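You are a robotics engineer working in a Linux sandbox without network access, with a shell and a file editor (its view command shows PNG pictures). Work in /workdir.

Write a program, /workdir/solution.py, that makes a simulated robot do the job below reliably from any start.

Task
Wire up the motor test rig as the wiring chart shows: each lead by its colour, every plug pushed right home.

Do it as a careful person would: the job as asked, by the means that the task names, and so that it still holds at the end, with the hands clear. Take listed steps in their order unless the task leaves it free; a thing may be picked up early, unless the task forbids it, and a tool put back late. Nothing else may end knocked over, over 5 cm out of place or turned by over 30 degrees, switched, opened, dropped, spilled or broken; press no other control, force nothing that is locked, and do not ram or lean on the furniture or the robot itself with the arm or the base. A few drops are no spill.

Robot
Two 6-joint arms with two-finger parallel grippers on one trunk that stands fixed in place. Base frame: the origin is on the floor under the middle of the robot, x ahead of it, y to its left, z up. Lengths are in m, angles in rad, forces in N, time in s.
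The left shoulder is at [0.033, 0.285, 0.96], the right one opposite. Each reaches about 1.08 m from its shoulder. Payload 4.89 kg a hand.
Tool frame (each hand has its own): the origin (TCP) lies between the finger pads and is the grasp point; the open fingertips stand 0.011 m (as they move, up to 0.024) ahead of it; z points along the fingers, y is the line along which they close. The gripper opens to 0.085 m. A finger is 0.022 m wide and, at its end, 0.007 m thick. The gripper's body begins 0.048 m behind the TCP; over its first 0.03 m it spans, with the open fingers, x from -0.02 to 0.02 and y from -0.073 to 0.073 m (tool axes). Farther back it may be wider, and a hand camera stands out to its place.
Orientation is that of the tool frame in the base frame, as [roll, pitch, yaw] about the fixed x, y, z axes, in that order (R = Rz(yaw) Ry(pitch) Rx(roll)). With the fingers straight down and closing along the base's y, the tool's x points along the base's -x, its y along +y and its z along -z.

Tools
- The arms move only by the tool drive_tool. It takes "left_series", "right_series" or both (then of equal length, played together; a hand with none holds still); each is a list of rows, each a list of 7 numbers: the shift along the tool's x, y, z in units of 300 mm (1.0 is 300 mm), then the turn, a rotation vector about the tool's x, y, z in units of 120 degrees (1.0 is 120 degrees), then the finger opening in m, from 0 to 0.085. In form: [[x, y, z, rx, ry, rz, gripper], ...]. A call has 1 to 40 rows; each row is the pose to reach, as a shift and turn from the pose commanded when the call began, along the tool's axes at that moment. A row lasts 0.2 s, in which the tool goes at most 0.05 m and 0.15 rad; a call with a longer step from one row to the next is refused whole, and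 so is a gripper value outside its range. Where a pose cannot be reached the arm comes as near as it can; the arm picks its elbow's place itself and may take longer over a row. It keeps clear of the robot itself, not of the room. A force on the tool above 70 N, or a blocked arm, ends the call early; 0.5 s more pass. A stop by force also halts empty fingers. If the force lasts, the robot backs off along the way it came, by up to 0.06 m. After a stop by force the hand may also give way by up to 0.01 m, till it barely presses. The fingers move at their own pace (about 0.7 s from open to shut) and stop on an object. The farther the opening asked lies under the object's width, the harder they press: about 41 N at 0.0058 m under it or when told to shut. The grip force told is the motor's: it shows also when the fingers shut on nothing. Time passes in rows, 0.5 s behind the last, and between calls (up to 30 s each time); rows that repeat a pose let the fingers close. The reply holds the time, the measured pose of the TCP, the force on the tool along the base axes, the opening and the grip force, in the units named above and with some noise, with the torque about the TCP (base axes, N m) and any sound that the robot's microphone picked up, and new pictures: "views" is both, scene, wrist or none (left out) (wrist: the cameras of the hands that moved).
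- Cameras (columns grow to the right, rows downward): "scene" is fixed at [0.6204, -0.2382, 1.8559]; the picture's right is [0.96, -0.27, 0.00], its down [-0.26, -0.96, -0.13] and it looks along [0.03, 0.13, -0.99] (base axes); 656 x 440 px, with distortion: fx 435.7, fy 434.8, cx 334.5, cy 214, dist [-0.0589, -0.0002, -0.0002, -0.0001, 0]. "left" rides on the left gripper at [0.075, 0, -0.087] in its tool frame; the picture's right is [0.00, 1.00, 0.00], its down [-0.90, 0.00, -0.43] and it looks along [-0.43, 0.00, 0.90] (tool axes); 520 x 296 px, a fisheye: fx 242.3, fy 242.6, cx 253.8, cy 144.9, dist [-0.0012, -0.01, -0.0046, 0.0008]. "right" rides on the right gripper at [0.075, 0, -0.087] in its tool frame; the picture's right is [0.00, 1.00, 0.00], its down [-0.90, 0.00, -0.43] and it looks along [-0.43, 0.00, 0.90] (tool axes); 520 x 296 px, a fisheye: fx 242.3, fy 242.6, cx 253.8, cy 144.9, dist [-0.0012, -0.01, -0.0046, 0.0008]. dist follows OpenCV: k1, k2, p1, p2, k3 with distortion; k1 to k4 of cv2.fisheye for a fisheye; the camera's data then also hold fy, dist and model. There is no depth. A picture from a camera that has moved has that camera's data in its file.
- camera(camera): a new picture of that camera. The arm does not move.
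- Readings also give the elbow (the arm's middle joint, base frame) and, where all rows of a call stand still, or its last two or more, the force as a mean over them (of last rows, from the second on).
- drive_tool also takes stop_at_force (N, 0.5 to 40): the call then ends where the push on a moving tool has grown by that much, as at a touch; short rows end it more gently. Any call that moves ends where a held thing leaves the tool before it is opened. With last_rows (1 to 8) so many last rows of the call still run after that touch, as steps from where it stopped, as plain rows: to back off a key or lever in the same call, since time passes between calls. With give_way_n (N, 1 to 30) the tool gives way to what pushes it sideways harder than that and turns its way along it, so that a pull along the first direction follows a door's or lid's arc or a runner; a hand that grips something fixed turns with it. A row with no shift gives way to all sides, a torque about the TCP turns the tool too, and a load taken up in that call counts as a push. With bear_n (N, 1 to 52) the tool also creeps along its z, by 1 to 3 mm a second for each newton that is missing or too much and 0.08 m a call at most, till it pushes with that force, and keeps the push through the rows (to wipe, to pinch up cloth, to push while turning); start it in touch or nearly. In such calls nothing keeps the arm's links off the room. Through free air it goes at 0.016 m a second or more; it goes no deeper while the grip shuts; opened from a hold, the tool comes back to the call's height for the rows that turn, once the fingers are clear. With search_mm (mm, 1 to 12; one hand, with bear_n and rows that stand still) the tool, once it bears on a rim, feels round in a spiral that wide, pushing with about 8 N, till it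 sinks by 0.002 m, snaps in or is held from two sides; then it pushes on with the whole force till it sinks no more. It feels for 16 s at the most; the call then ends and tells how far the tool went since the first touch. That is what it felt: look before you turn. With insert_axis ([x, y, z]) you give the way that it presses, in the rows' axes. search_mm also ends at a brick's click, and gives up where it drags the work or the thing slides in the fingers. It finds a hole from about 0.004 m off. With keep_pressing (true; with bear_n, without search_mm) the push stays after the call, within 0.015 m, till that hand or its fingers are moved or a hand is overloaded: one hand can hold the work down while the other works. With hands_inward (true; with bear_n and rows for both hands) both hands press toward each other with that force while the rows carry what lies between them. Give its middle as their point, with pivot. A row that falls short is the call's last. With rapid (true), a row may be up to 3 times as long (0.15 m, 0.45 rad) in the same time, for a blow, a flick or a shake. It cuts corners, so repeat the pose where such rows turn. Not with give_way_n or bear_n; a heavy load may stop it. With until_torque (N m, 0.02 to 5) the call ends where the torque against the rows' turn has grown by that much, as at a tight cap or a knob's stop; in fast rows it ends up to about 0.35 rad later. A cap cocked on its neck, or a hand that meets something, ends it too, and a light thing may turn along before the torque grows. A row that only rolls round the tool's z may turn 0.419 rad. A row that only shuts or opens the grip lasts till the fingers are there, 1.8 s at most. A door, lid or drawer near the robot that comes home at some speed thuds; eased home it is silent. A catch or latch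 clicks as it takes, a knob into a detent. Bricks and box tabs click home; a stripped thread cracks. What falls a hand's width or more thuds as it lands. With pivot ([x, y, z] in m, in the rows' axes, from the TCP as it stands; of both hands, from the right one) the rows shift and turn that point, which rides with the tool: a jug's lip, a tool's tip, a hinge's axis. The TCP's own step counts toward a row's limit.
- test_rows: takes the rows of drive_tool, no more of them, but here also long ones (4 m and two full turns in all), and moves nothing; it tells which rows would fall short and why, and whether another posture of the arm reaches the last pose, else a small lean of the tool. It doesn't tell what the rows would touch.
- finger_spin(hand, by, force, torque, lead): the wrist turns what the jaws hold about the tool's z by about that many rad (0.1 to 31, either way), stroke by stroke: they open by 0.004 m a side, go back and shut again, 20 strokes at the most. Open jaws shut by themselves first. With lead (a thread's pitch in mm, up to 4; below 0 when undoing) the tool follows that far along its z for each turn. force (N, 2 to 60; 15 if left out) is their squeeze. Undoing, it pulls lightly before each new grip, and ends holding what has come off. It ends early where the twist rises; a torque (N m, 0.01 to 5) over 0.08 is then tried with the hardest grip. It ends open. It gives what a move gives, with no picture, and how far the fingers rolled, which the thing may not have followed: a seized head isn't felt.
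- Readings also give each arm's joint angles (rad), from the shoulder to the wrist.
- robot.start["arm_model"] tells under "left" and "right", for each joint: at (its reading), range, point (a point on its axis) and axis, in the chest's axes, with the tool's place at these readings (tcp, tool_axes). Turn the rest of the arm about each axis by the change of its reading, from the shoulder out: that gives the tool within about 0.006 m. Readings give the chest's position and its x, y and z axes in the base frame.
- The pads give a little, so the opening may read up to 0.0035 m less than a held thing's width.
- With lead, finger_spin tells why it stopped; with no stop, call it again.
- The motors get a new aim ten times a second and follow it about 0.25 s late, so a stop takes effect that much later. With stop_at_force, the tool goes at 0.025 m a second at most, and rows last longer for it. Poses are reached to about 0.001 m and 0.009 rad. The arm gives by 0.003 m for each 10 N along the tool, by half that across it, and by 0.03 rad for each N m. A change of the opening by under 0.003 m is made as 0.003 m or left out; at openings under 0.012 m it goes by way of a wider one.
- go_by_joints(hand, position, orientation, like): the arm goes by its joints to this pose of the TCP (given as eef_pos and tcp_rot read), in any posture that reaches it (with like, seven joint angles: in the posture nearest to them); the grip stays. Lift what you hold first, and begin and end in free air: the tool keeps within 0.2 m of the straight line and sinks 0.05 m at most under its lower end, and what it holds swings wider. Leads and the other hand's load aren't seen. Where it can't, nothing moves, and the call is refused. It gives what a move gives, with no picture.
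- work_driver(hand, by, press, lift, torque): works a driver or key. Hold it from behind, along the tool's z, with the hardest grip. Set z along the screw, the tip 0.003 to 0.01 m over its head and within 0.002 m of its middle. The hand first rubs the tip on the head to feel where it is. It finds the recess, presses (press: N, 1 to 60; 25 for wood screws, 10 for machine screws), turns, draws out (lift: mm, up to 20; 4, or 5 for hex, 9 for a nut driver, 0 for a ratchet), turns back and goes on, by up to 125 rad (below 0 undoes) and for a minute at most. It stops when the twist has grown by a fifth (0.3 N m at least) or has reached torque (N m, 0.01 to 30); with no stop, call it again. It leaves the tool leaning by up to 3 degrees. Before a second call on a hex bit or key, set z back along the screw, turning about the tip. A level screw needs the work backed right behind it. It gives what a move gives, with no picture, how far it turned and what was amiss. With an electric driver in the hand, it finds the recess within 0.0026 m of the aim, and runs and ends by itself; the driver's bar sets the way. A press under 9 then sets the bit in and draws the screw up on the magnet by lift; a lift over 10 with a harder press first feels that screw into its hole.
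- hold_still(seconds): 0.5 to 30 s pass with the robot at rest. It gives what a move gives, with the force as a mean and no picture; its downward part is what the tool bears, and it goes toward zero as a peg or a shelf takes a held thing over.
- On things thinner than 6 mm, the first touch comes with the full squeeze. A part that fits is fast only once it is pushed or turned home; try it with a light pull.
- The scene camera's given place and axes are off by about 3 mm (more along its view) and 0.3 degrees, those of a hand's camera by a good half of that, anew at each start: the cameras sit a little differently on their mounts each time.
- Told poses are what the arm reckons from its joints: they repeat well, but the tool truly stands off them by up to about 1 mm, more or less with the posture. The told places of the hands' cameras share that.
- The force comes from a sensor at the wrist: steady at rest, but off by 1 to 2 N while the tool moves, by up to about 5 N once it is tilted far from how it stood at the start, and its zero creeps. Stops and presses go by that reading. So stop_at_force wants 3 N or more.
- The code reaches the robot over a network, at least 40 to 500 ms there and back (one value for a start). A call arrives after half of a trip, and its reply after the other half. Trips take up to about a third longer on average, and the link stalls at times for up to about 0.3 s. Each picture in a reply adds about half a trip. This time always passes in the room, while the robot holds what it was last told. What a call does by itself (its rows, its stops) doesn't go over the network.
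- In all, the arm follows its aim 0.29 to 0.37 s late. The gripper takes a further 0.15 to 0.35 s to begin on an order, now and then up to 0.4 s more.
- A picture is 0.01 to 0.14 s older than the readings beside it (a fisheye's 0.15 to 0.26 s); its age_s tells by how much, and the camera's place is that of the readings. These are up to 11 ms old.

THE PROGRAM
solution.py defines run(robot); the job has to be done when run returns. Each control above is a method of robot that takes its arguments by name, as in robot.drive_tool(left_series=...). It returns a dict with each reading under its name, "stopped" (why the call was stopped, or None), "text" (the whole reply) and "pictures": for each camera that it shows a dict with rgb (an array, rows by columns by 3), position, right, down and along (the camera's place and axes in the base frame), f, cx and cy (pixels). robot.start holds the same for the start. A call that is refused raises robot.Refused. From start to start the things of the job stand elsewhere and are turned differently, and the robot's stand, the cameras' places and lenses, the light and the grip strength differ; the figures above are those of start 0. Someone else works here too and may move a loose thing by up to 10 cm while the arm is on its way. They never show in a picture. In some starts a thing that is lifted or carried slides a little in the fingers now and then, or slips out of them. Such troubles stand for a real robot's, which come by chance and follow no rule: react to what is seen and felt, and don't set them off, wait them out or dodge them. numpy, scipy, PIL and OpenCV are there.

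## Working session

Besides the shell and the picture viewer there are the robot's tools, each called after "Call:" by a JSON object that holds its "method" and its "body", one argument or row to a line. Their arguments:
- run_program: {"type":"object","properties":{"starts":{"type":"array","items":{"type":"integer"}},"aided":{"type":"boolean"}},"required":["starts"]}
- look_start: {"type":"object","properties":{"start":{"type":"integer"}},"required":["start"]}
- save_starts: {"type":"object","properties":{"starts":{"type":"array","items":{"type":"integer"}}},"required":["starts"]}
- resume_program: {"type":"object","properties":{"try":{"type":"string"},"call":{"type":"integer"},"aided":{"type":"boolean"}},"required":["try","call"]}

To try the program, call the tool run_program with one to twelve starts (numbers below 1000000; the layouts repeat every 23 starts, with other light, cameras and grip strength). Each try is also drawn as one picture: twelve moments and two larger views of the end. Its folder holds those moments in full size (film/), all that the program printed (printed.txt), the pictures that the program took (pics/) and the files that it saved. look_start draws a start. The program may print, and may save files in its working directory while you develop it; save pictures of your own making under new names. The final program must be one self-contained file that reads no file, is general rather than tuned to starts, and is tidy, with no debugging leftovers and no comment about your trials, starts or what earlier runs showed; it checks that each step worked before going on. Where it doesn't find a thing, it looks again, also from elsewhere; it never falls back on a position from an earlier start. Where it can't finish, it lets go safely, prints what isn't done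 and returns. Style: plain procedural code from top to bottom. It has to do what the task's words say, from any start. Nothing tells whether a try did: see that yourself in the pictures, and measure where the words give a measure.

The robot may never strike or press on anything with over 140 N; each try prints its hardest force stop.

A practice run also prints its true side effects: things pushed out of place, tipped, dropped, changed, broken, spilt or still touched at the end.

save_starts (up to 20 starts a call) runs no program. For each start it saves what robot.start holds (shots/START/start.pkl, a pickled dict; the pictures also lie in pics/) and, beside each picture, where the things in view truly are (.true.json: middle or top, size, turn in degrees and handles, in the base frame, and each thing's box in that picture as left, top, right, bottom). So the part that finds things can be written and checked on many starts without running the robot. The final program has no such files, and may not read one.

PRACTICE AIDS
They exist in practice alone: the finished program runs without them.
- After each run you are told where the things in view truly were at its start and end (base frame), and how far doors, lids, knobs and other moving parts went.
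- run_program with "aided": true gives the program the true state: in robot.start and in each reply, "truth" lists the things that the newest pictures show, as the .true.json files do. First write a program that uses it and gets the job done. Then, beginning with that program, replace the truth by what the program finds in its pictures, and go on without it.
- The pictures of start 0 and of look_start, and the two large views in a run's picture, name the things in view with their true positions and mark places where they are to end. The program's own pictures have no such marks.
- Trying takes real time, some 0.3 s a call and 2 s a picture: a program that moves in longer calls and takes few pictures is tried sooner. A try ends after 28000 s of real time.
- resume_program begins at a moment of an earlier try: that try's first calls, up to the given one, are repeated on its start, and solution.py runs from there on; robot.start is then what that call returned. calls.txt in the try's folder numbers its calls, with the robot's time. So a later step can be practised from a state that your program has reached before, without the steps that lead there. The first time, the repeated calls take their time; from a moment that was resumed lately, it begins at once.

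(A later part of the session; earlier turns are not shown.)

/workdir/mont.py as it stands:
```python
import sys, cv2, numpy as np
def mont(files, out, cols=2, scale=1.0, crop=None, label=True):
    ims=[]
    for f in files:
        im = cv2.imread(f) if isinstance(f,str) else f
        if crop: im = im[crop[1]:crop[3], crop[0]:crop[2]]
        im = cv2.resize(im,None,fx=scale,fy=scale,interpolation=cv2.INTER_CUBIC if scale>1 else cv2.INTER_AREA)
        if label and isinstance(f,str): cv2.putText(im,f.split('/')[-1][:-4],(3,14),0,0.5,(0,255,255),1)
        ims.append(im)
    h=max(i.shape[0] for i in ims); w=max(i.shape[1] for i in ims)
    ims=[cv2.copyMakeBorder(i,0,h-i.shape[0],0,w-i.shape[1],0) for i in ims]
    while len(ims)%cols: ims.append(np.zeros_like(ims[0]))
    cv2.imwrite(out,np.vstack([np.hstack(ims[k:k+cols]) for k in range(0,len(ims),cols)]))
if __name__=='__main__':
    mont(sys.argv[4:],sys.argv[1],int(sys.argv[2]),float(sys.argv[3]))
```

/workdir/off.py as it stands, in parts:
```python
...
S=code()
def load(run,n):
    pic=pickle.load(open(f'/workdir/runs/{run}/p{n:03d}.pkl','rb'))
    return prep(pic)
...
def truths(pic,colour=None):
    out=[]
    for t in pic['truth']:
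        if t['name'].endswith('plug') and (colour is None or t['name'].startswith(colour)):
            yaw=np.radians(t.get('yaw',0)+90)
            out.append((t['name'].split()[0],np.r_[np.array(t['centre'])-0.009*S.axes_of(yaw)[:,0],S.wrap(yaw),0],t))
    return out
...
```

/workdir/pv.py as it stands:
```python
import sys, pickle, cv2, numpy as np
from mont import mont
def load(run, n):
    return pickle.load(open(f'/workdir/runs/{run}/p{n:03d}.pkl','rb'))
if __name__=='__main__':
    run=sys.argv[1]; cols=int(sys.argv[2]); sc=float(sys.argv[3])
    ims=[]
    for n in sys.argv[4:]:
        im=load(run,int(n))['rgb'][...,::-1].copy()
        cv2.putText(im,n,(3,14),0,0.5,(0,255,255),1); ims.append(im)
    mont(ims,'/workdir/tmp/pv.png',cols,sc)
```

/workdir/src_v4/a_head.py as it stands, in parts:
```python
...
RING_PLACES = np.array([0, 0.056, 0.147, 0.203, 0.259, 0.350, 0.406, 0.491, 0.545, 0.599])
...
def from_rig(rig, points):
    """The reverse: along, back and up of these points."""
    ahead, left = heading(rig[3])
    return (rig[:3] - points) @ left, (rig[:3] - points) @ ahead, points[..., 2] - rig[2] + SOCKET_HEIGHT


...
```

View /workdir/tmp/pv.png

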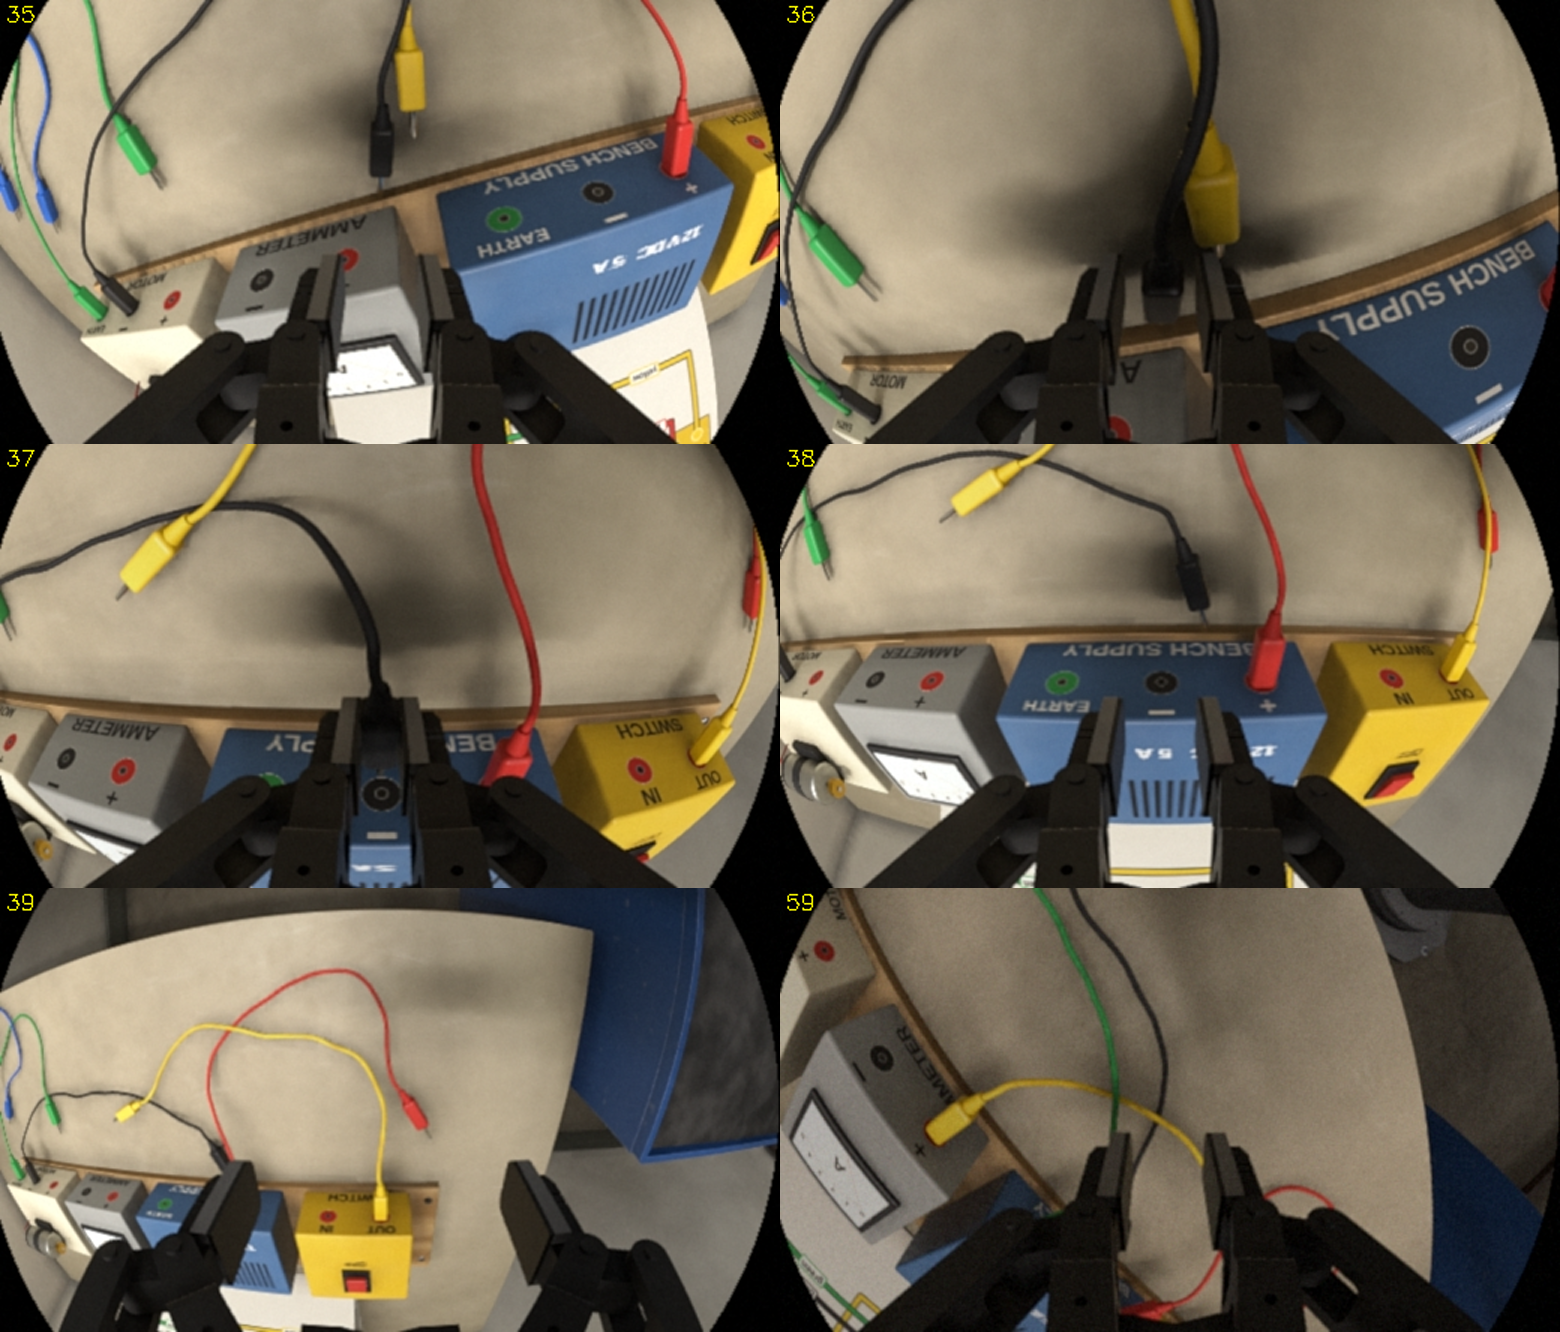

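```bash
cd /workdir && python3 pv.py 012_start123 3 1.15 28 31 35 39 43 61 75 79 83 90 94 98 102 114 121
```

```text
(no output)
```

View /workdir/tmp/pv.png

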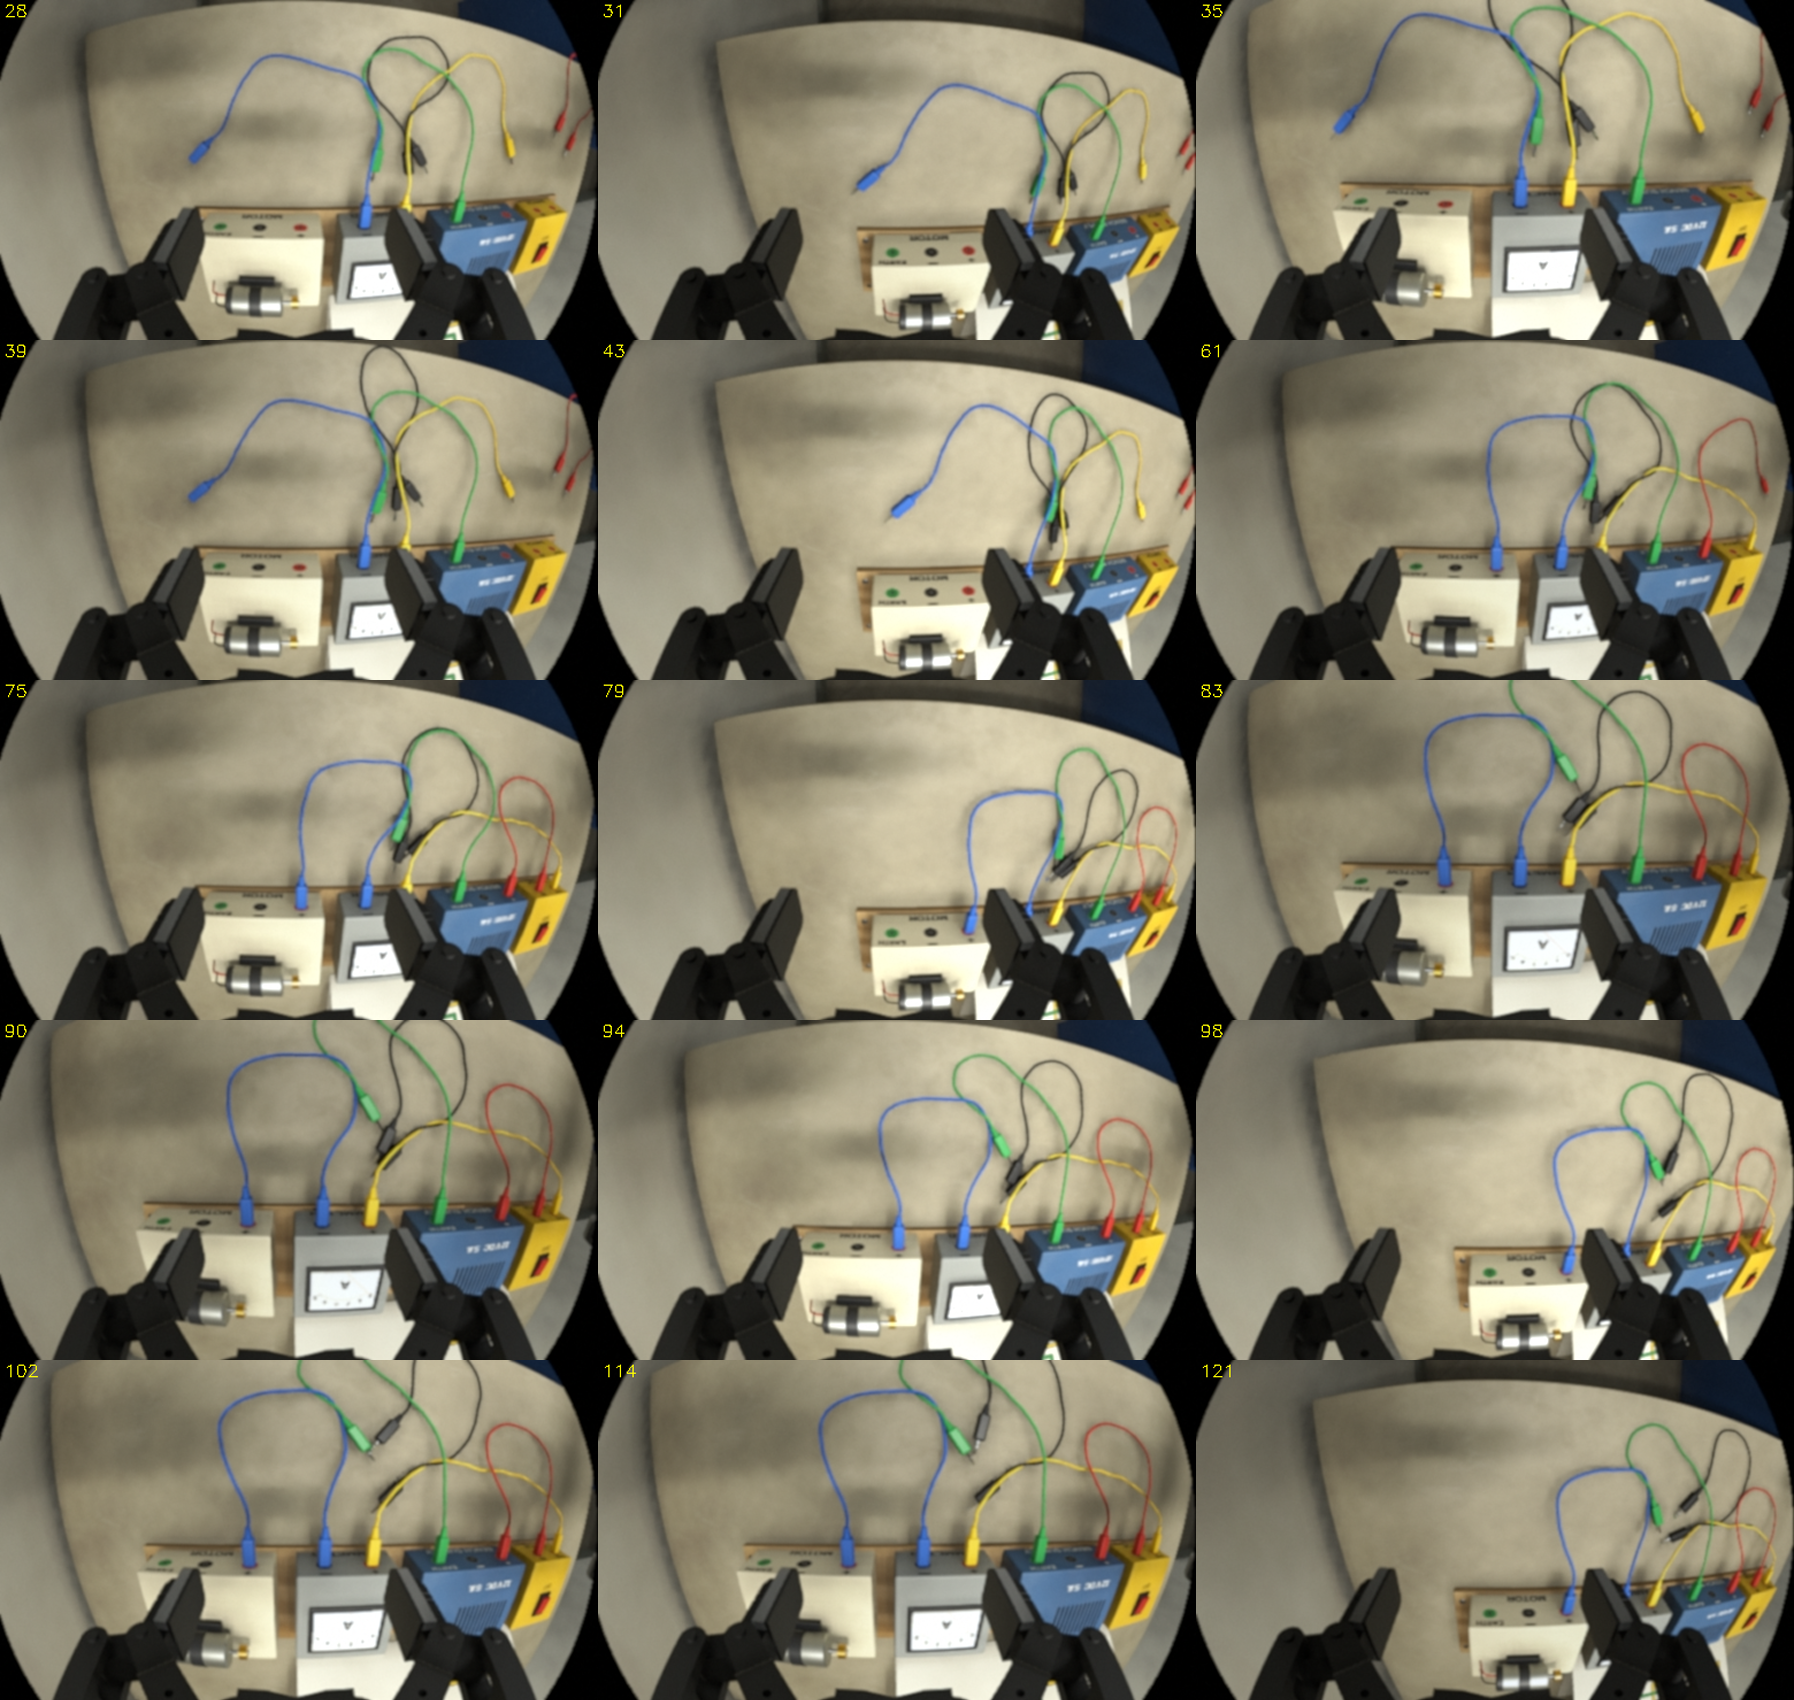

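```bash
cd /workdir
cat > t36.py <<'E'
"""true plug places at each round's survey"""
import re,glob,pickle,numpy as np
from off import S,truths
def rounds(run):
    d=f'/workdir/runs/{run}'
    t=open(d+'/log.txt').read(); R=re.split(r'^(?=ROUND)',t,flags=re.M)
    pics=[pickle.load(open(f,'rb')) for f in sorted(glob.glob(d+'/p[0-9]*.pkl'))]
    out=[]
    for k,r in enumerate(R[1:]):
        c=int(re.findall(r'^      c(\d+) ',R[k],flags=re.M)[-1])
        ps=[p for p in pics if c<p['call']<=c+2]
        T=[]
        for p in ps:
            for col,pl,t in truths(p):
                if not any(c2==col and np.linalg.norm(pl[:3]-q[:3])<0.003 for c2,q in T): T.append((col,pl))
        out.append(dict(log=r,T=T,rig=ps[0]['rig'],plugged=ps[0]['plugged'],n=[i+1 for i,p in enumerate(pics) if c<p['call']<=c+2]))
    return out
def ab(rig,p):
    a,b,_=S.from_rig(rig,p[:3]); return np.array([a,b,p[3]])
if __name__=='__main__':
    A={}
    for d in sorted(glob.glob('/workdir/runs/01[0-9]_*')):
        run=d.split('/')[-1]
        try: A[run]=rounds(run)
        except Exception as e: print(run,e)
    pickle.dump(A,open('/workdir/tmp/rounds.pkl','wb'))
E
python3 t36.py; cat > t37.py <<'E'
from t36 import *
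A=pickle.load(open('/workdir/tmp/rounds.pkl','rb'))
W='yellow red red black green yellow blue blue black green'.split()
rows={}
for run,R in A.items():
    for r,nx in zip(R,R[1:]):
        m=re.search(r'socket (\d) (\w+) \[(.*?)\]',r['log'])
        if not m: continue
        i=int(m[1])
        if i not in nx['plugged'] or any(W[j]==W[i] for j in r['plugged']): continue
        p=np.array(m[3].split(),float)
        b=[q for c,q in r['T'] if c==W[i]]; a=[q for c,q in nx['T'] if c==W[i] and q[2]<0.78]
        if len(b)!=2 or len(a)!=1: continue
        b.sort(key=lambda q:np.linalg.norm(q[:2]-p[:2]))
        rows.setdefault(i,[]).append((ab(r['rig'],b[0]),ab(r['rig'],b[1]),ab(r['rig'],a[0])))
np.set_printoptions(precision=2,suppress=True)
for i in sorted(rows):
    print('socket',i,W[i],S.RING_PLACES[i])
    for c,m,a in rows[i][:12]: print('   carried',c,'mate',m,'->',a)
pickle.dump(rows,open('/workdir/tmp/drag.pkl','wb'))
E
python3 t37.py
```

```text
socket 0 yellow 0.0
   carried [0.03 0.09 0.21] mate [0.1  0.08 0.1 ] -> [0.1  0.08 0.14]
   carried [ 0.06  0.07 -0.26] mate [ 0.13  0.09 -0.3 ] -> [ 0.13  0.09 -0.3 ]
   carried [ 0.09  0.06 -0.24] mate [ 0.16  0.08 -0.24] -> [ 0.16  0.08 -0.28]
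   carried [0.1  0.09 0.24] mate [0.17 0.07 0.24] -> [ 0.17  0.07 -0.33]
   carried [ 0.02  0.07 -0.05] mate [ 0.1   0.07 -0.03] -> [ 0.1   0.07 -0.05]
   carried [0.12 0.12 0.54] mate [0.21 0.08 0.93] -> [ 0.27  0.05 -0.59]
   carried [0.15 0.15 0.37] mate [0.22 0.12 0.45] -> [ 0.22  0.07 -0.28]
socket 1 red 0.056
   carried [ 0.02  0.14 -0.03] mate [ 0.1   0.14 -0.07] -> [ 0.1   0.14 -0.02]
   carried [-0.02  0.11 -0.23] mate [-0.17  0.03  0.14] -> [-0.17  0.03  0.56]
   carried [-0.1   0.02  0.05] mate [-0.17  0.03  0.05] -> [-0.17  0.03  0.63]
   carried [-0.1   0.03  0.05] mate [-0.17  0.03  0.05] -> [-0.17  0.03  0.61]
socket 2 red 0.147
   carried [-0.03  0.08 -0.26] mate [-0.1   0.06 -0.26] -> [-0.09  0.06  0.79]
   carried [-0.02  0.14 -0.17] mate [-0.09  0.13 -0.17] -> [-0.08  0.13  0.98]
   carried [-0.04  0.06 -0.19] mate [-0.11  0.05 -0.19] -> [-0.1   0.05  0.82]
   carried [0.01 0.13 0.45] mate [-0.05  0.16  0.45] -> [-0.05  0.15  0.89]
   carried [-0.02  0.14 -0.17] mate [-0.09  0.13 -0.17] -> [-0.08  0.12  0.96]
   carried [-0.02  0.09 -0.42] mate [-0.09  0.06 -0.42] -> [-0.08  0.06  0.72]
   carried [0.01 0.15 0.99] mate [-0.08  0.18  0.7 ] -> [-0.08  0.18  1.13]
   carried [ 0.01  0.15 -0.63] mate [-0.05  0.11 -0.63] -> [-0.05  0.1   0.7 ]
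   carried [0.   0.09 0.86] mate [-0.1   0.08  0.56] -> [-0.1   0.07  0.82]
   carried [-0.08  0.06  0.33] mate [-0.15  0.08  0.33] -> [-0.14  0.08  1.1 ]
   carried [-0.01  0.1  -0.33] mate [-0.08  0.08 -0.33] -> [-0.07  0.08  0.75]
   carried [-0.02  0.15  0.4 ] mate [-0.09  0.18  0.4 ] -> [-0.08  0.17  1.2 ]
socket 3 black 0.203
   carried [ 0.21  0.08 -0.63] mate [ 0.27  0.12 -0.31] -> [ 0.27  0.11 -0.24]
   carried [ 0.25  0.08 -0.45] mate [ 0.32  0.11 -0.45] -> [ 0.32  0.11 -0.45]
   carried [ 0.29  0.07 -0.4 ] mate [ 0.36  0.1  -0.4 ] -> [ 0.36  0.1  -0.4 ]
   carried [0.2  0.08 0.16] mate [0.27 0.07 0.16] -> [0.27 0.07 0.17]
   carried [0.26 0.1  0.35] mate [0.33 0.07 0.35] -> [ 0.33  0.07 -0.02]
   carried [0.26 0.12 0.47] mate [0.33 0.09 0.47] -> [0.33 0.09 0.56]
   carried [0.25 0.08 0.21] mate [0.32 0.07 0.24] -> [0.32 0.07 0.24]
   carried [0.25 0.11 0.33] mate [0.31 0.07 0.35] -> [0.31 0.07 0.33]
   carried [0.25 0.08 0.21] mate [0.32 0.07 0.23] -> [0.32 0.07 0.24]
   carried [0.29 0.13 0.45] mate [0.35 0.1  0.45] -> [0.35 0.09 0.  ]
   carried [ 0.3   0.15 -0.7 ] mate [ 0.3   0.1  -1.12] -> [ 0.3   0.09 -1.17]
   carried [0.31 0.07 0.1 ] mate [0.39 0.06 0.12] -> [ 0.38  0.06 -0.37]
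socket 4 green 0.259
   carried [0.4  0.1  0.17] mate [0.47 0.09 0.17] -> [ 0.46  0.09 -0.21]
   carried [0.41 0.19 0.17] mate [0.48 0.18 0.17] -> [ 0.47  0.17 -1.1 ]
   carried [0.39 0.1  0.17] mate [0.47 0.09 0.17] -> [ 0.46  0.09 -0.21]
   carried [0.42 0.12 0.09] mate [0.49 0.12 0.09] -> [ 0.48  0.11 -0.89]
   carried [ 0.4   0.16 -0.52] mate [ 0.47  0.19 -0.47] -> [ 0.47  0.18 -1.03]
   carried [ 0.39  0.12 -0.63] mate [ 0.44  0.16 -0.65] -> [ 0.44  0.16 -0.75]
   carried [0.48 0.13 0.51] mate [0.54 0.09 0.51] -> [ 0.54  0.08 -0.61]
   carried [0.42 0.14 0.17] mate [0.49 0.12 0.17] -> [ 0.5   0.12 -0.47]
   carried [0.41 0.16 0.44] mate [0.47 0.13 0.42] -> [ 0.48  0.12 -0.24]
   carried [0.4  0.1  0.17] mate [0.47 0.09 0.17] -> [ 0.46  0.09 -0.66]
   carried [0.42 0.12 0.09] mate [0.49 0.12 0.09] -> [ 0.48  0.11 -0.87]
socket 5 yellow 0.35
   carried [ 0.16  0.07 -0.14] mate [ 0.09  0.1  -0.26] -> [0.08 0.1  0.47]
   carried [ 0.17  0.12 -0.16] mate [0.1  0.1  0.03] -> [0.1  0.1  0.94]
   carried [0.2  0.09 0.7 ] mate [0.14 0.13 0.68] -> [0.14 0.13 0.84]
   carried [ 0.2   0.11 -0.51] mate [ 0.14  0.08 -0.51] -> [0.15 0.08 0.65]
   carried [ 0.22  0.07 -0.1 ] mate [ 0.15  0.06 -0.1 ] -> [0.16 0.06 0.54]
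   carried [0.31 0.09 0.54] mate [0.14 0.1  0.82] -> [0.14 0.1  0.86]
   carried [0.2  0.09 0.7 ] mate [0.14 0.13 0.68] -> [0.14 0.13 0.82]
   carried [ 0.2   0.11 -0.51] mate [ 0.14  0.08 -0.51] -> [0.15 0.08 0.65]
   carried [0.11 0.09 0.24] mate [0.04 0.11 0.24] -> [0.04 0.11 0.8 ]
   carried [0.29 0.12 1.08] mate [0.15 0.13 1.27] -> [0.15 0.13 1.13]
   carried [ 0.11  0.1  -0.37] mate [ 0.04  0.07 -0.35] -> [0.03 0.06 0.77]
   carried [ 0.14  0.13 -0.33] mate [ 0.07  0.1  -0.33] -> [0.09 0.1  1.05]
socket 6 blue 0.406
   carried [0.55 0.18 0.68] mate [0.66 0.16 0.37] -> [ 0.65  0.15 -1.15]
   carried [0.58 0.2  0.12] mate [ 0.66  0.21 -0.05] -> [ 0.65  0.2  -1.38]
   carried [ 0.65  0.11 -0.14] mate [ 0.74  0.03 -0.38] -> [ 0.72  0.04 -1.17]
   carried [0.59 0.1  0.09] mate [0.66 0.09 0.09] -> [ 0.65  0.09 -0.89]
   carried [0.37 0.21 1.45] mate [ 0.72  0.04 -0.65] -> [ 0.71  0.04 -0.84]
   carried [ 0.58  0.12 -0.3 ] mate [ 0.65  0.15 -0.3 ] -> [ 0.64  0.14 -1.06]
   carried [0.59 0.1  0.09] mate [0.66 0.09 0.09] -> [ 0.65  0.09 -0.89]
   carried [0.66 0.1  0.66] mate [0.71 0.06 0.66] -> [ 0.7   0.06 -1.05]
   carried [0.65 0.16 0.47] mate [0.71 0.13 0.47] -> [ 0.7   0.12 -1.26]
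   carried [0.62 0.09 0.44] mate [0.69 0.06 0.44] -> [ 0.67  0.06 -0.93]
   carried [0.64 0.18 0.68] mate [0.69 0.14 0.68] -> [ 0.68  0.13 -1.22]
   carried [ 0.51  0.07 -0.61] mate [ 0.57  0.12 -0.61] -> [ 0.57  0.12 -0.61]
socket 7 blue 0.491
   carried [ 0.66  0.12 -0.31] mate [ 0.75  0.03 -0.35] -> [ 0.74  0.03 -0.72]
   carried [0.62 0.16 0.12] mate [0.51 0.25 0.38] -> [0.51 0.25 0.38]
   carried [0.6  0.13 0.26] mate [ 0.74  0.03 -0.07] -> [ 0.74  0.03 -0.73]
   carried [ 0.5   0.18 -1.36] mate [ 0.36  0.14 -1.13] -> [0.37 0.12 0.19]
   carried [0.68 0.09 0.09] mate [0.74 0.02 0.38] -> [ 0.73  0.02 -0.49]
   carried [ 0.63  0.17 -0.61] mate [0.5  0.18 0.05] -> [ 0.49  0.17 -0.1 ]
socket 8 black 0.545
   carried [0.36 0.09 0.38] mate [0.29 0.12 0.4 ] -> [0.3  0.11 0.89]
   carried [0.33 0.07 0.05] mate [0.26 0.07 0.05] -> [0.27 0.07 1.01]
   carried [ 0.39  0.07 -0.09] mate [ 0.31  0.07 -0.09] -> [0.32 0.07 0.7 ]
   carried [ 0.38  0.08 -0.33] mate [ 0.32  0.06 -0.33] -> [0.33 0.06 0.66]
   carried [0.36 0.09 0.38] mate [0.3  0.12 0.4 ] -> [0.3  0.11 0.89]
   carried [0.33 0.07 0.05] mate [0.26 0.07 0.05] -> [0.27 0.07 1.01]
   carried [ 0.26  0.11 -0.02] mate [0.18 0.11 0.03] -> [0.22 0.11 1.41]
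   carried [0.35 0.05 0.03] mate [0.28 0.12 0.66] -> [0.28 0.12 0.61]
   carried [0.36 0.11 0.02] mate [0.28 0.11 0.05] -> [0.29 0.1  0.98]
   carried [0.36 0.06 0.19] mate [0.29 0.08 0.19] -> [0.29 0.08 0.47]
   carried [0.32 0.11 0.05] mate [0.25 0.11 0.05] -> [0.27 0.11 1.13]
   carried [0.28 0.1  0.49] mate [0.22 0.14 0.49] -> [0.23 0.14 1.4 ]
socket 9 green 0.599
   carried [0.51 0.1  0.44] mate [0.44 0.13 0.44] -> [0.44 0.13 0.59]
   carried [0.48 0.13 0.38] mate [0.41 0.16 0.38] -> [0.42 0.15 0.79]
   carried [0.55 0.07 0.16] mate [0.48 0.08 0.16] -> [0.48 0.08 0.16]
   carried [0.53 0.08 0.37] mate [0.46 0.11 0.37] -> [0.46 0.11 0.37]
   carried [0.55 0.07 0.16] mate [0.48 0.08 0.16] -> [0.48 0.08 0.16]
   carried [ 0.45  0.16 -0.54] mate [ 0.39  0.13 -0.45] -> [0.4  0.12 0.84]
   carried [ 0.5   0.08 -0.21] mate [ 0.43  0.06 -0.21] -> [0.44 0.06 0.26]
   carried [ 0.49  0.11 -0.44] mate [ 0.42  0.08 -0.42] -> [ 0.42  0.06 -0.4 ]
   carried [ 0.45  0.18 -0.7 ] mate [ 0.28  0.15 -0.16] -> [0.3  0.14 1.26]
   carried [0.47 0.08 0.49] mate [0.41 0.12 0.49] -> [0.41 0.12 0.52]
   carried [ 0.44  0.15 -0.26] mate [ 0.37  0.13 -0.26] -> [0.37 0.12 0.44]
   carried [ 0.52  0.09 -0.31] mate [ 0.45  0.07 -0.31] -> [ 0.45  0.07 -0.3 ]
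```

```bash
cd /workdir && cat > t38.py <<'E'
from t36 import *
A=pickle.load(open('/workdir/tmp/rounds.pkl','rb'))
W='yellow red red black green yellow blue blue black green'.split()
np.set_printoptions(precision=2,suppress=True,linewidth=200)
print('TUGS  plug -> after | hold -> end | rigid err, trailer err')
for run,R in A.items():
    if not run.startswith('012'): continue
    for r,nx in zip(R,R[1:]):
        m=re.search(r'socket (\d) (\w+) \[(.*?)\]',r['log'])
        if not m or '\ncord ' not in r['log']: continue
        i=int(m[1]); p=np.array(m[3].split(),float)
        g=re.findall(r'tug (\w+) (\S+) \[(.*?)\] \[(.*?)\] after \[(.*?)\]',r['log'])[-1]
        hold,end,after=[np.array(x.split(),float) for x in g[2:]]
        b=[q for c,q in r['T'] if c==W[i] and q[2]<0.78]; a=[q for c,q in nx['T'] if c==W[i] and q[2]<0.78]
        if not a or not b: continue
        b.sort(key=lambda q:np.linalg.norm(q[:2]-p[:2]))
        if len(b)==2 and len(a)==2:
            a.sort(key=lambda q:-np.linalg.norm(q[:2]-b[1][:2]))
        b,a=b[0],a[0]
        L=np.linalg.norm(hold[:2]-b[:2]); q=b[:2].copy()
        for h in np.linspace(hold[:2],end[:2],30):
            d=np.linalg.norm(h-q)
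            if d>L: q=h+(q-h)*L/d
        rig=r['rig']
        print(run[-3:],i,ab(rig,b),ab(rig,a),'|',ab(rig,hold),ab(rig,end),'| L %.3f moved %.3f rigid %.3f trailer %.3f'%(L,np.linalg.norm(a[:2]-b[:2]),np.linalg.norm(a[:2]-after[:2]),np.linalg.norm(a[:2]-q)), re.search(r'cord (\S+)',r['log'])[1])
print('SWEEPS')
from collections import Counter
tot=Counter(); sw={}
for run,R in A.items():
    for r,nx in zip(R,R[1:]):
        m=re.search(r'socket (\d) (\w+) \[(.*?)\]',r['log'])
        if not m: continue
        i=int(m[1])
        if i not in nx['plugged']: continue
        second=any(W[j]==W[i] for j in r['plugged']); tot[i,second]+=1
        for c,q in r['T']:
            if c==W[i] or q[2]>0.78: continue
            a=[x for c2,x in nx['T'] if c2==c and x[2]<0.78]
            if len(a)<len([1 for c2,x in r['T'] if c2==c and x[2]<0.78]): continue
            x=min(a,key=lambda x:np.linalg.norm(x[:2]-q[:2]))
            if np.linalg.norm(x[:2]-q[:2])>0.015: sw.setdefault((i,second),[]).append((c,ab(r['rig'],q),ab(r['rig'],x)))
for k in sorted(tot):
    print(k,tot[k],len(sw.get(k,[])),*[f'{c[:3]}{a}>{b}' for c,a,b in sw.get(k,[])[:4]])
E
python3 t38.py
```

```text
TUGS  plug -> after | hold -> end | rigid err, trailer err
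118 0 [0.1  0.08 0.87] [0.1  0.14 0.94] | [0.15 0.14 0.24] [ 0.11  0.21 -0.26] | L 0.076 moved 0.057 rigid 0.001 trailer 0.016 0.0032
118 4 [ 0.55  0.08 -1.12] [0.45 0.13 0.28] | [ 0.44  0.14 -0.14] [0.44 0.25 0.36] | L 0.128 moved 0.112 rigid 0.057 trailer 0.049 0.0032
118 4 [0.45 0.13 0.28] [0.33 0.23 1.54] | [0.47 0.2  0.15] [ 0.36  0.22 -0.13] | L 0.064 moved 0.154 rigid 0.077 trailer 0.092 0.0023
122 0 [0.13 0.08 0.91] [0.16 0.1  1.03] | [ 0.3   0.2  -1.25] [ 0.35  0.2  -1.25] | L 0.202 moved 0.034 rigid 0.033 trailer 0.010 0.0022
122 9 [ 0.42  0.05 -0.75] [ 0.38  0.07 -0.47] | [0.33 0.21 1.49] [0.25 0.23 1.49] | L 0.176 moved 0.036 rigid 0.042 trailer 0.033 0.0022
123 3 [0.33 0.07 0.24] [0.34 0.07 0.24] | [0.3  0.25 1.05] [0.41 0.25 0.78] | L 0.179 moved 0.002 rigid 0.156 trailer 0.014 0.0032
123 3 [0.33 0.09 0.73] [0.33 0.09 0.77] | [0.44 0.22 0.19] [0.41 0.25 0.19] | L 0.171 moved 0.005 rigid 0.053 trailer 0.007 0.0032
123 9 [ 0.38  0.08 -0.17] [0.37 0.11 0.02] | [ 0.38  0.22 -0.95] [ 0.34  0.25 -0.75] | L 0.143 moved 0.032 rigid 0.064 trailer 0.007 0.0029
123 9 [ 0.36  0.1  -0.12] [ 0.35  0.09 -0.28] | [ 0.34  0.24 -1.42] [ 0.29  0.24 -1.42] | L 0.146 moved 0.010 rigid 0.039 trailer 0.021 0.0032
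123 9 [ 0.35  0.09 -0.28] [0.35 0.11 0.19] | [0.26 0.23 1.23] [0.21 0.23 1.23] | L 0.166 moved 0.016 rigid 0.049 trailer 0.022 0.0032
123 9 [0.35 0.11 0.19] [0.35 0.13 0.59] | [ 0.38  0.21 -0.01] [ 0.46  0.23 -0.01] | L 0.105 moved 0.019 rigid 0.086 trailer 0.045 0.0032
123 8 [ 0.32  0.07 -0.72] [ 0.32  0.07 -0.66] | [0.19 0.2  0.07] [0.25 0.25 0.07] | L 0.179 moved 0.003 rigid 0.086 trailer 0.016 0.0032
123 9 [0.35 0.13 0.59] [0.35 0.13 0.61] | [0.42 0.22 0.07] [ 0.47  0.22 -0.43] | L 0.115 moved 0.000 rigid 0.105 trailer 0.035 0.0032
123 8 [ 0.33  0.09 -0.4 ] [ 0.34  0.15 -0.24] | [0.32 0.19 0.27] [0.42 0.24 0.27] | L 0.095 moved 0.062 rigid 0.080 trailer 0.022 0.0032
123 8 [ 0.34  0.15 -0.24] [ 0.33  0.15 -0.72] | [ 0.34  0.27 -0.41] [ 0.29  0.25 -0.22] | L 0.115 moved 0.012 rigid 0.059 trailer 0.012 0.0032
123 8 [ 0.33  0.15 -0.72] [ 0.33  0.15 -0.26] | [ 0.29  0.24 -0.15] [0.34 0.25 0.35] | L 0.099 moved 0.007 rigid 0.005 trailer 0.006 0.0032
123 8 [ 0.33  0.15 -0.26] [ 0.33  0.15 -0.63] | [0.21 0.23 0.17] [0.18 0.2  0.17] | L 0.144 moved 0.008 rigid 0.043 trailer 0.014 0.0032
123 8 [ 0.33  0.15 -0.63] [ 0.33  0.16 -0.23] | [ 0.29  0.24 -0.19] [0.34 0.25 0.31] | L 0.094 moved 0.008 rigid 0.003 trailer 0.006 0.0032
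123 8 [ 0.33  0.16 -0.23] [ 0.33  0.12 -0.58] | [0.26 0.28 1.16] [0.23 0.25 1.42] | L 0.146 moved 0.034 rigid 0.068 trailer 0.034 0.0032
123 3 [ 0.32  0.08 -0.82] [ 0.3   0.15 -0.7 ] | [0.18 0.21 0.23] [0.16 0.25 0.23] | L 0.194 moved 0.079 rigid 0.032 trailer 0.044 0.0032
123 9 [0.35 0.12 0.4 ] [0.36 0.13 0.59] | [ 0.38  0.23 -0.48] [ 0.43  0.25 -0.84] | L 0.123 moved 0.023 rigid 0.077 trailer 0.015 0.0032
124 7 [0.7  0.07 0.35] [0.64 0.12 0.09] | [0.74 0.14 0.89] [0.64 0.19 0.89] | L 0.075 moved 0.074 rigid 0.036 trailer 0.045 0.0029
124 7 [ 0.62  0.1  -0.07] [ 0.57  0.16 -0.28] | [ 0.58  0.19 -0.77] [ 0.52  0.25 -0.62] | L 0.103 moved 0.077 rigid 0.015 trailer 0.014 0.0032
125 6 [ 0.56  0.08 -0.45] [ 0.53  0.11 -0.75] | [0.51 0.25 1.18] [0.46 0.25 1.63] | L 0.179 moved 0.042 rigid 0.104 trailer 0.022 0.0029
125 6 [ 0.53  0.11 -0.75] [ 0.45  0.15 -0.94] | [0.41 0.21 0.28] [0.35 0.25 0.78] | L 0.156 moved 0.090 rigid 0.071 trailer 0.018 0.0029
125 6 [ 0.45  0.15 -0.94] [ 0.36  0.14 -1.13] | [ 0.35  0.2  -1.02] [ 0.25  0.17 -1.02] | L 0.112 moved 0.097 rigid 0.019 trailer 0.027 0.0024
125 6 [0.37 0.12 0.19] [0.39 0.1  0.77] | [ 0.47  0.24 -0.68] [ 0.51  0.17 -0.68] | L 0.151 moved 0.035 rigid 0.045 trailer 0.035 0.0033
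125 9 [ 0.36  0.09 -0.21] [ 0.39  0.16 -0.52] | [0.35 0.15 0.11] [0.39 0.22 0.34] | L 0.055 moved 0.071 rigid 0.008 trailer 0.024 0.0029
128 3 [0.27 0.07 0.99] [0.24 0.13 1.19] | [0.31 0.1  0.79] [0.27 0.17 0.29] | L 0.049 moved 0.069 rigid 0.011 trailer 0.040 0.0027
128 0 [0.15 0.08 0.77] [0.07 0.16 1.24] | [0.18 0.11 0.61] [0.1  0.19 0.11] | L 0.046 moved 0.115 rigid 0.026 trailer 0.058 0.0023
128 0 [0.07 0.16 1.29] [0.16 0.14 0.98] | [0.16 0.21 0.87] [0.24 0.21 0.37] | L 0.098 moved 0.093 rigid 0.030 trailer 0.049 0.0031
128 7 [ 0.65  0.09 -0.98] [ 0.56  0.15 -0.7 ] | [ 0.61  0.12 -0.79] [ 0.53  0.19 -0.29] | L 0.045 moved 0.113 rigid 0.001 trailer 0.015 0.0023
130 0 [0.09 0.09 1.01] [0.1  0.13 1.01] | [0.13 0.12 0.89] [0.12 0.17 0.39] | L 0.048 moved 0.034 rigid 0.001 trailer 0.015 0.0023
132 5 [ 0.27  0.05 -0.59] [ 0.23  0.2  -1.48] | [ 0.22  0.15 -0.46] [ 0.19  0.25 -0.46] | L 0.103 moved 0.157 rigid 0.048 trailer 0.050 0.0023
132 7 [ 0.67  0.06 -0.98] [ 0.61  0.14 -0.65] | [ 0.61  0.12 -0.38] [0.59 0.22 0.12] | L 0.084 moved 0.105 rigid 0.005 trailer 0.010 0.0032
133 3 [0.32 0.07 0.84] [0.37 0.09 0.94] | [0.39 0.18 0.59] [0.43 0.2  0.09] | L 0.133 moved 0.051 rigid 0.070 trailer 0.024 0.0029
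133 1 [-0.11  0.05  0.82] [-0.08  0.15  1.08] | [-0.1   0.05  0.84] [-0.08  0.16  0.34] | L 0.004 moved 0.108 rigid 0.005 trailer 0.001 0.0141
133 6 [0.69 0.06 0.68] [0.68 0.09 0.09] | [0.75 0.21 0.55] [0.68 0.25 0.55] | L 0.154 moved 0.030 rigid 0.058 trailer 0.014 0.0024
135 6 [ 0.6   0.09 -1.06] [ 0.49  0.12 -0.49] | [0.48 0.17 0.09] [0.4  0.25 0.09] | L 0.149 moved 0.120 rigid 0.068 trailer 0.046 0.002
135 6 [ 0.49  0.12 -0.49] [0.5  0.18 0.05] | [ 0.45  0.17 -0.96] [ 0.49  0.24 -0.47] | L 0.066 moved 0.059 rigid 0.003 trailer 0.016 0.0029
136 4 [ 0.39  0.15 -0.42] [ 0.28  0.15 -0.16] | [ 0.36  0.2  -0.92] [ 0.25  0.2  -0.47] | L 0.064 moved 0.106 rigid 0.032 trailer 0.050 0.0027
136 4 [ 0.28  0.15 -0.17] [ 0.28  0.15 -0.49] | [ 0.25  0.25 -0.28] [ 0.2   0.24 -0.12] | L 0.114 moved 0.010 rigid 0.064 trailer 0.003 0.0027
136 8 [ 0.32  0.08 -0.86] [ 0.32  0.16 -0.72] | [ 0.27  0.13 -0.47] [0.3  0.24 0.03] | L 0.077 moved 0.084 rigid 0.008 trailer 0.022 0.0024
SWEEPS
(0, False) 7 1 red[-0.05  0.1   0.23]>[-0.08  0.06  0.28]
(0, True) 22 3 bla[0.21 0.14 1.45]>[0.23 0.13 1.48] bla[0.41 0.1  0.05]>[ 0.31  0.11 -1.55] bla[0.34 0.09 0.54]>[ 0.32  0.07 -0.56]
(1, False) 4 0
(1, True) 24 0
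(2, False) 26 2 yel[0.04 0.11 0.8 ]>[0.06 0.11 1.43] yel[0.03 0.06 0.77]>[0.06 0.08 1.26]
(2, True) 3 0
(3, False) 14 2 red[0.11 0.13 0.3 ]>[0.12 0.11 0.24] gre[0.36 0.13 0.52]>[0.35 0.12 0.4 ]
(3, True) 14 0
(4, False) 11 3 bla[0.23 0.13 1.48]>[0.25 0.14 1.27] bla[0.33 0.09 0.56]>[ 0.33  0.07 -0.45] bla[0.23 0.14 1.4 ]>[0.18 0.12 1.71]
(4, True) 19 2 bla[0.22 0.11 1.41]>[0.25 0.12 1.33] blu[ 0.62  0.1  -0.56]>[ 0.6   0.09 -1.06]
(5, False) 23 6 red[ 0.1   0.14 -0.02]>[0.11 0.13 0.3 ] red[-0.02  0.14  0.54]>[0.01 0.15 0.99] bla[0.34 0.12 0.86]>[0.36 0.08 0.51] red[-0.04  0.07  0.05]>[0.   0.09 0.86]
(5, True) 7 1 red[ 0.01  0.15 -0.63]>[ 0.02  0.15 -0.75]
(6, False) 24 2 gre[ 0.54  0.08 -0.61]>[ 0.42  0.06 -0.7 ] gre[ 0.5   0.12 -0.47]>[ 0.38  0.08 -0.09]
(6, True) 2 0
(7, False) 6 0
(7, True) 9 0
(8, False) 16 2 blu[ 0.67  0.06 -1.06]>[ 0.68  0.04 -0.42] yel[ 0.22  0.07 -0.3 ]>[ 0.29  0.07 -0.23]
(8, True) 11 7 red[0.12 0.11 0.24]>[ 0.16  0.1  -0.23] yel[0.08 0.1  0.79]>[0.1  0.11 1.33] gre[0.24 0.11 0.86]>[0.24 0.13 1.01] gre[ 0.42  0.06 -0.4 ]>[0.43 0.03 0.66]
(9, False) 19 2 bla[0.27 0.07 0.17]>[0.29 0.08 0.54] bla[0.29 0.1  0.98]>[0.33 0.11 1.38]
(9, True) 10 3 blu[ 0.64  0.14 -1.06]>[ 0.62  0.15 -1.26] bla[ 0.33  0.07 -0.45]>[ 0.35  0.04 -0.23] bla[ 0.31  0.07 -0.1 ]>[ 0.33  0.05 -0.07]
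```

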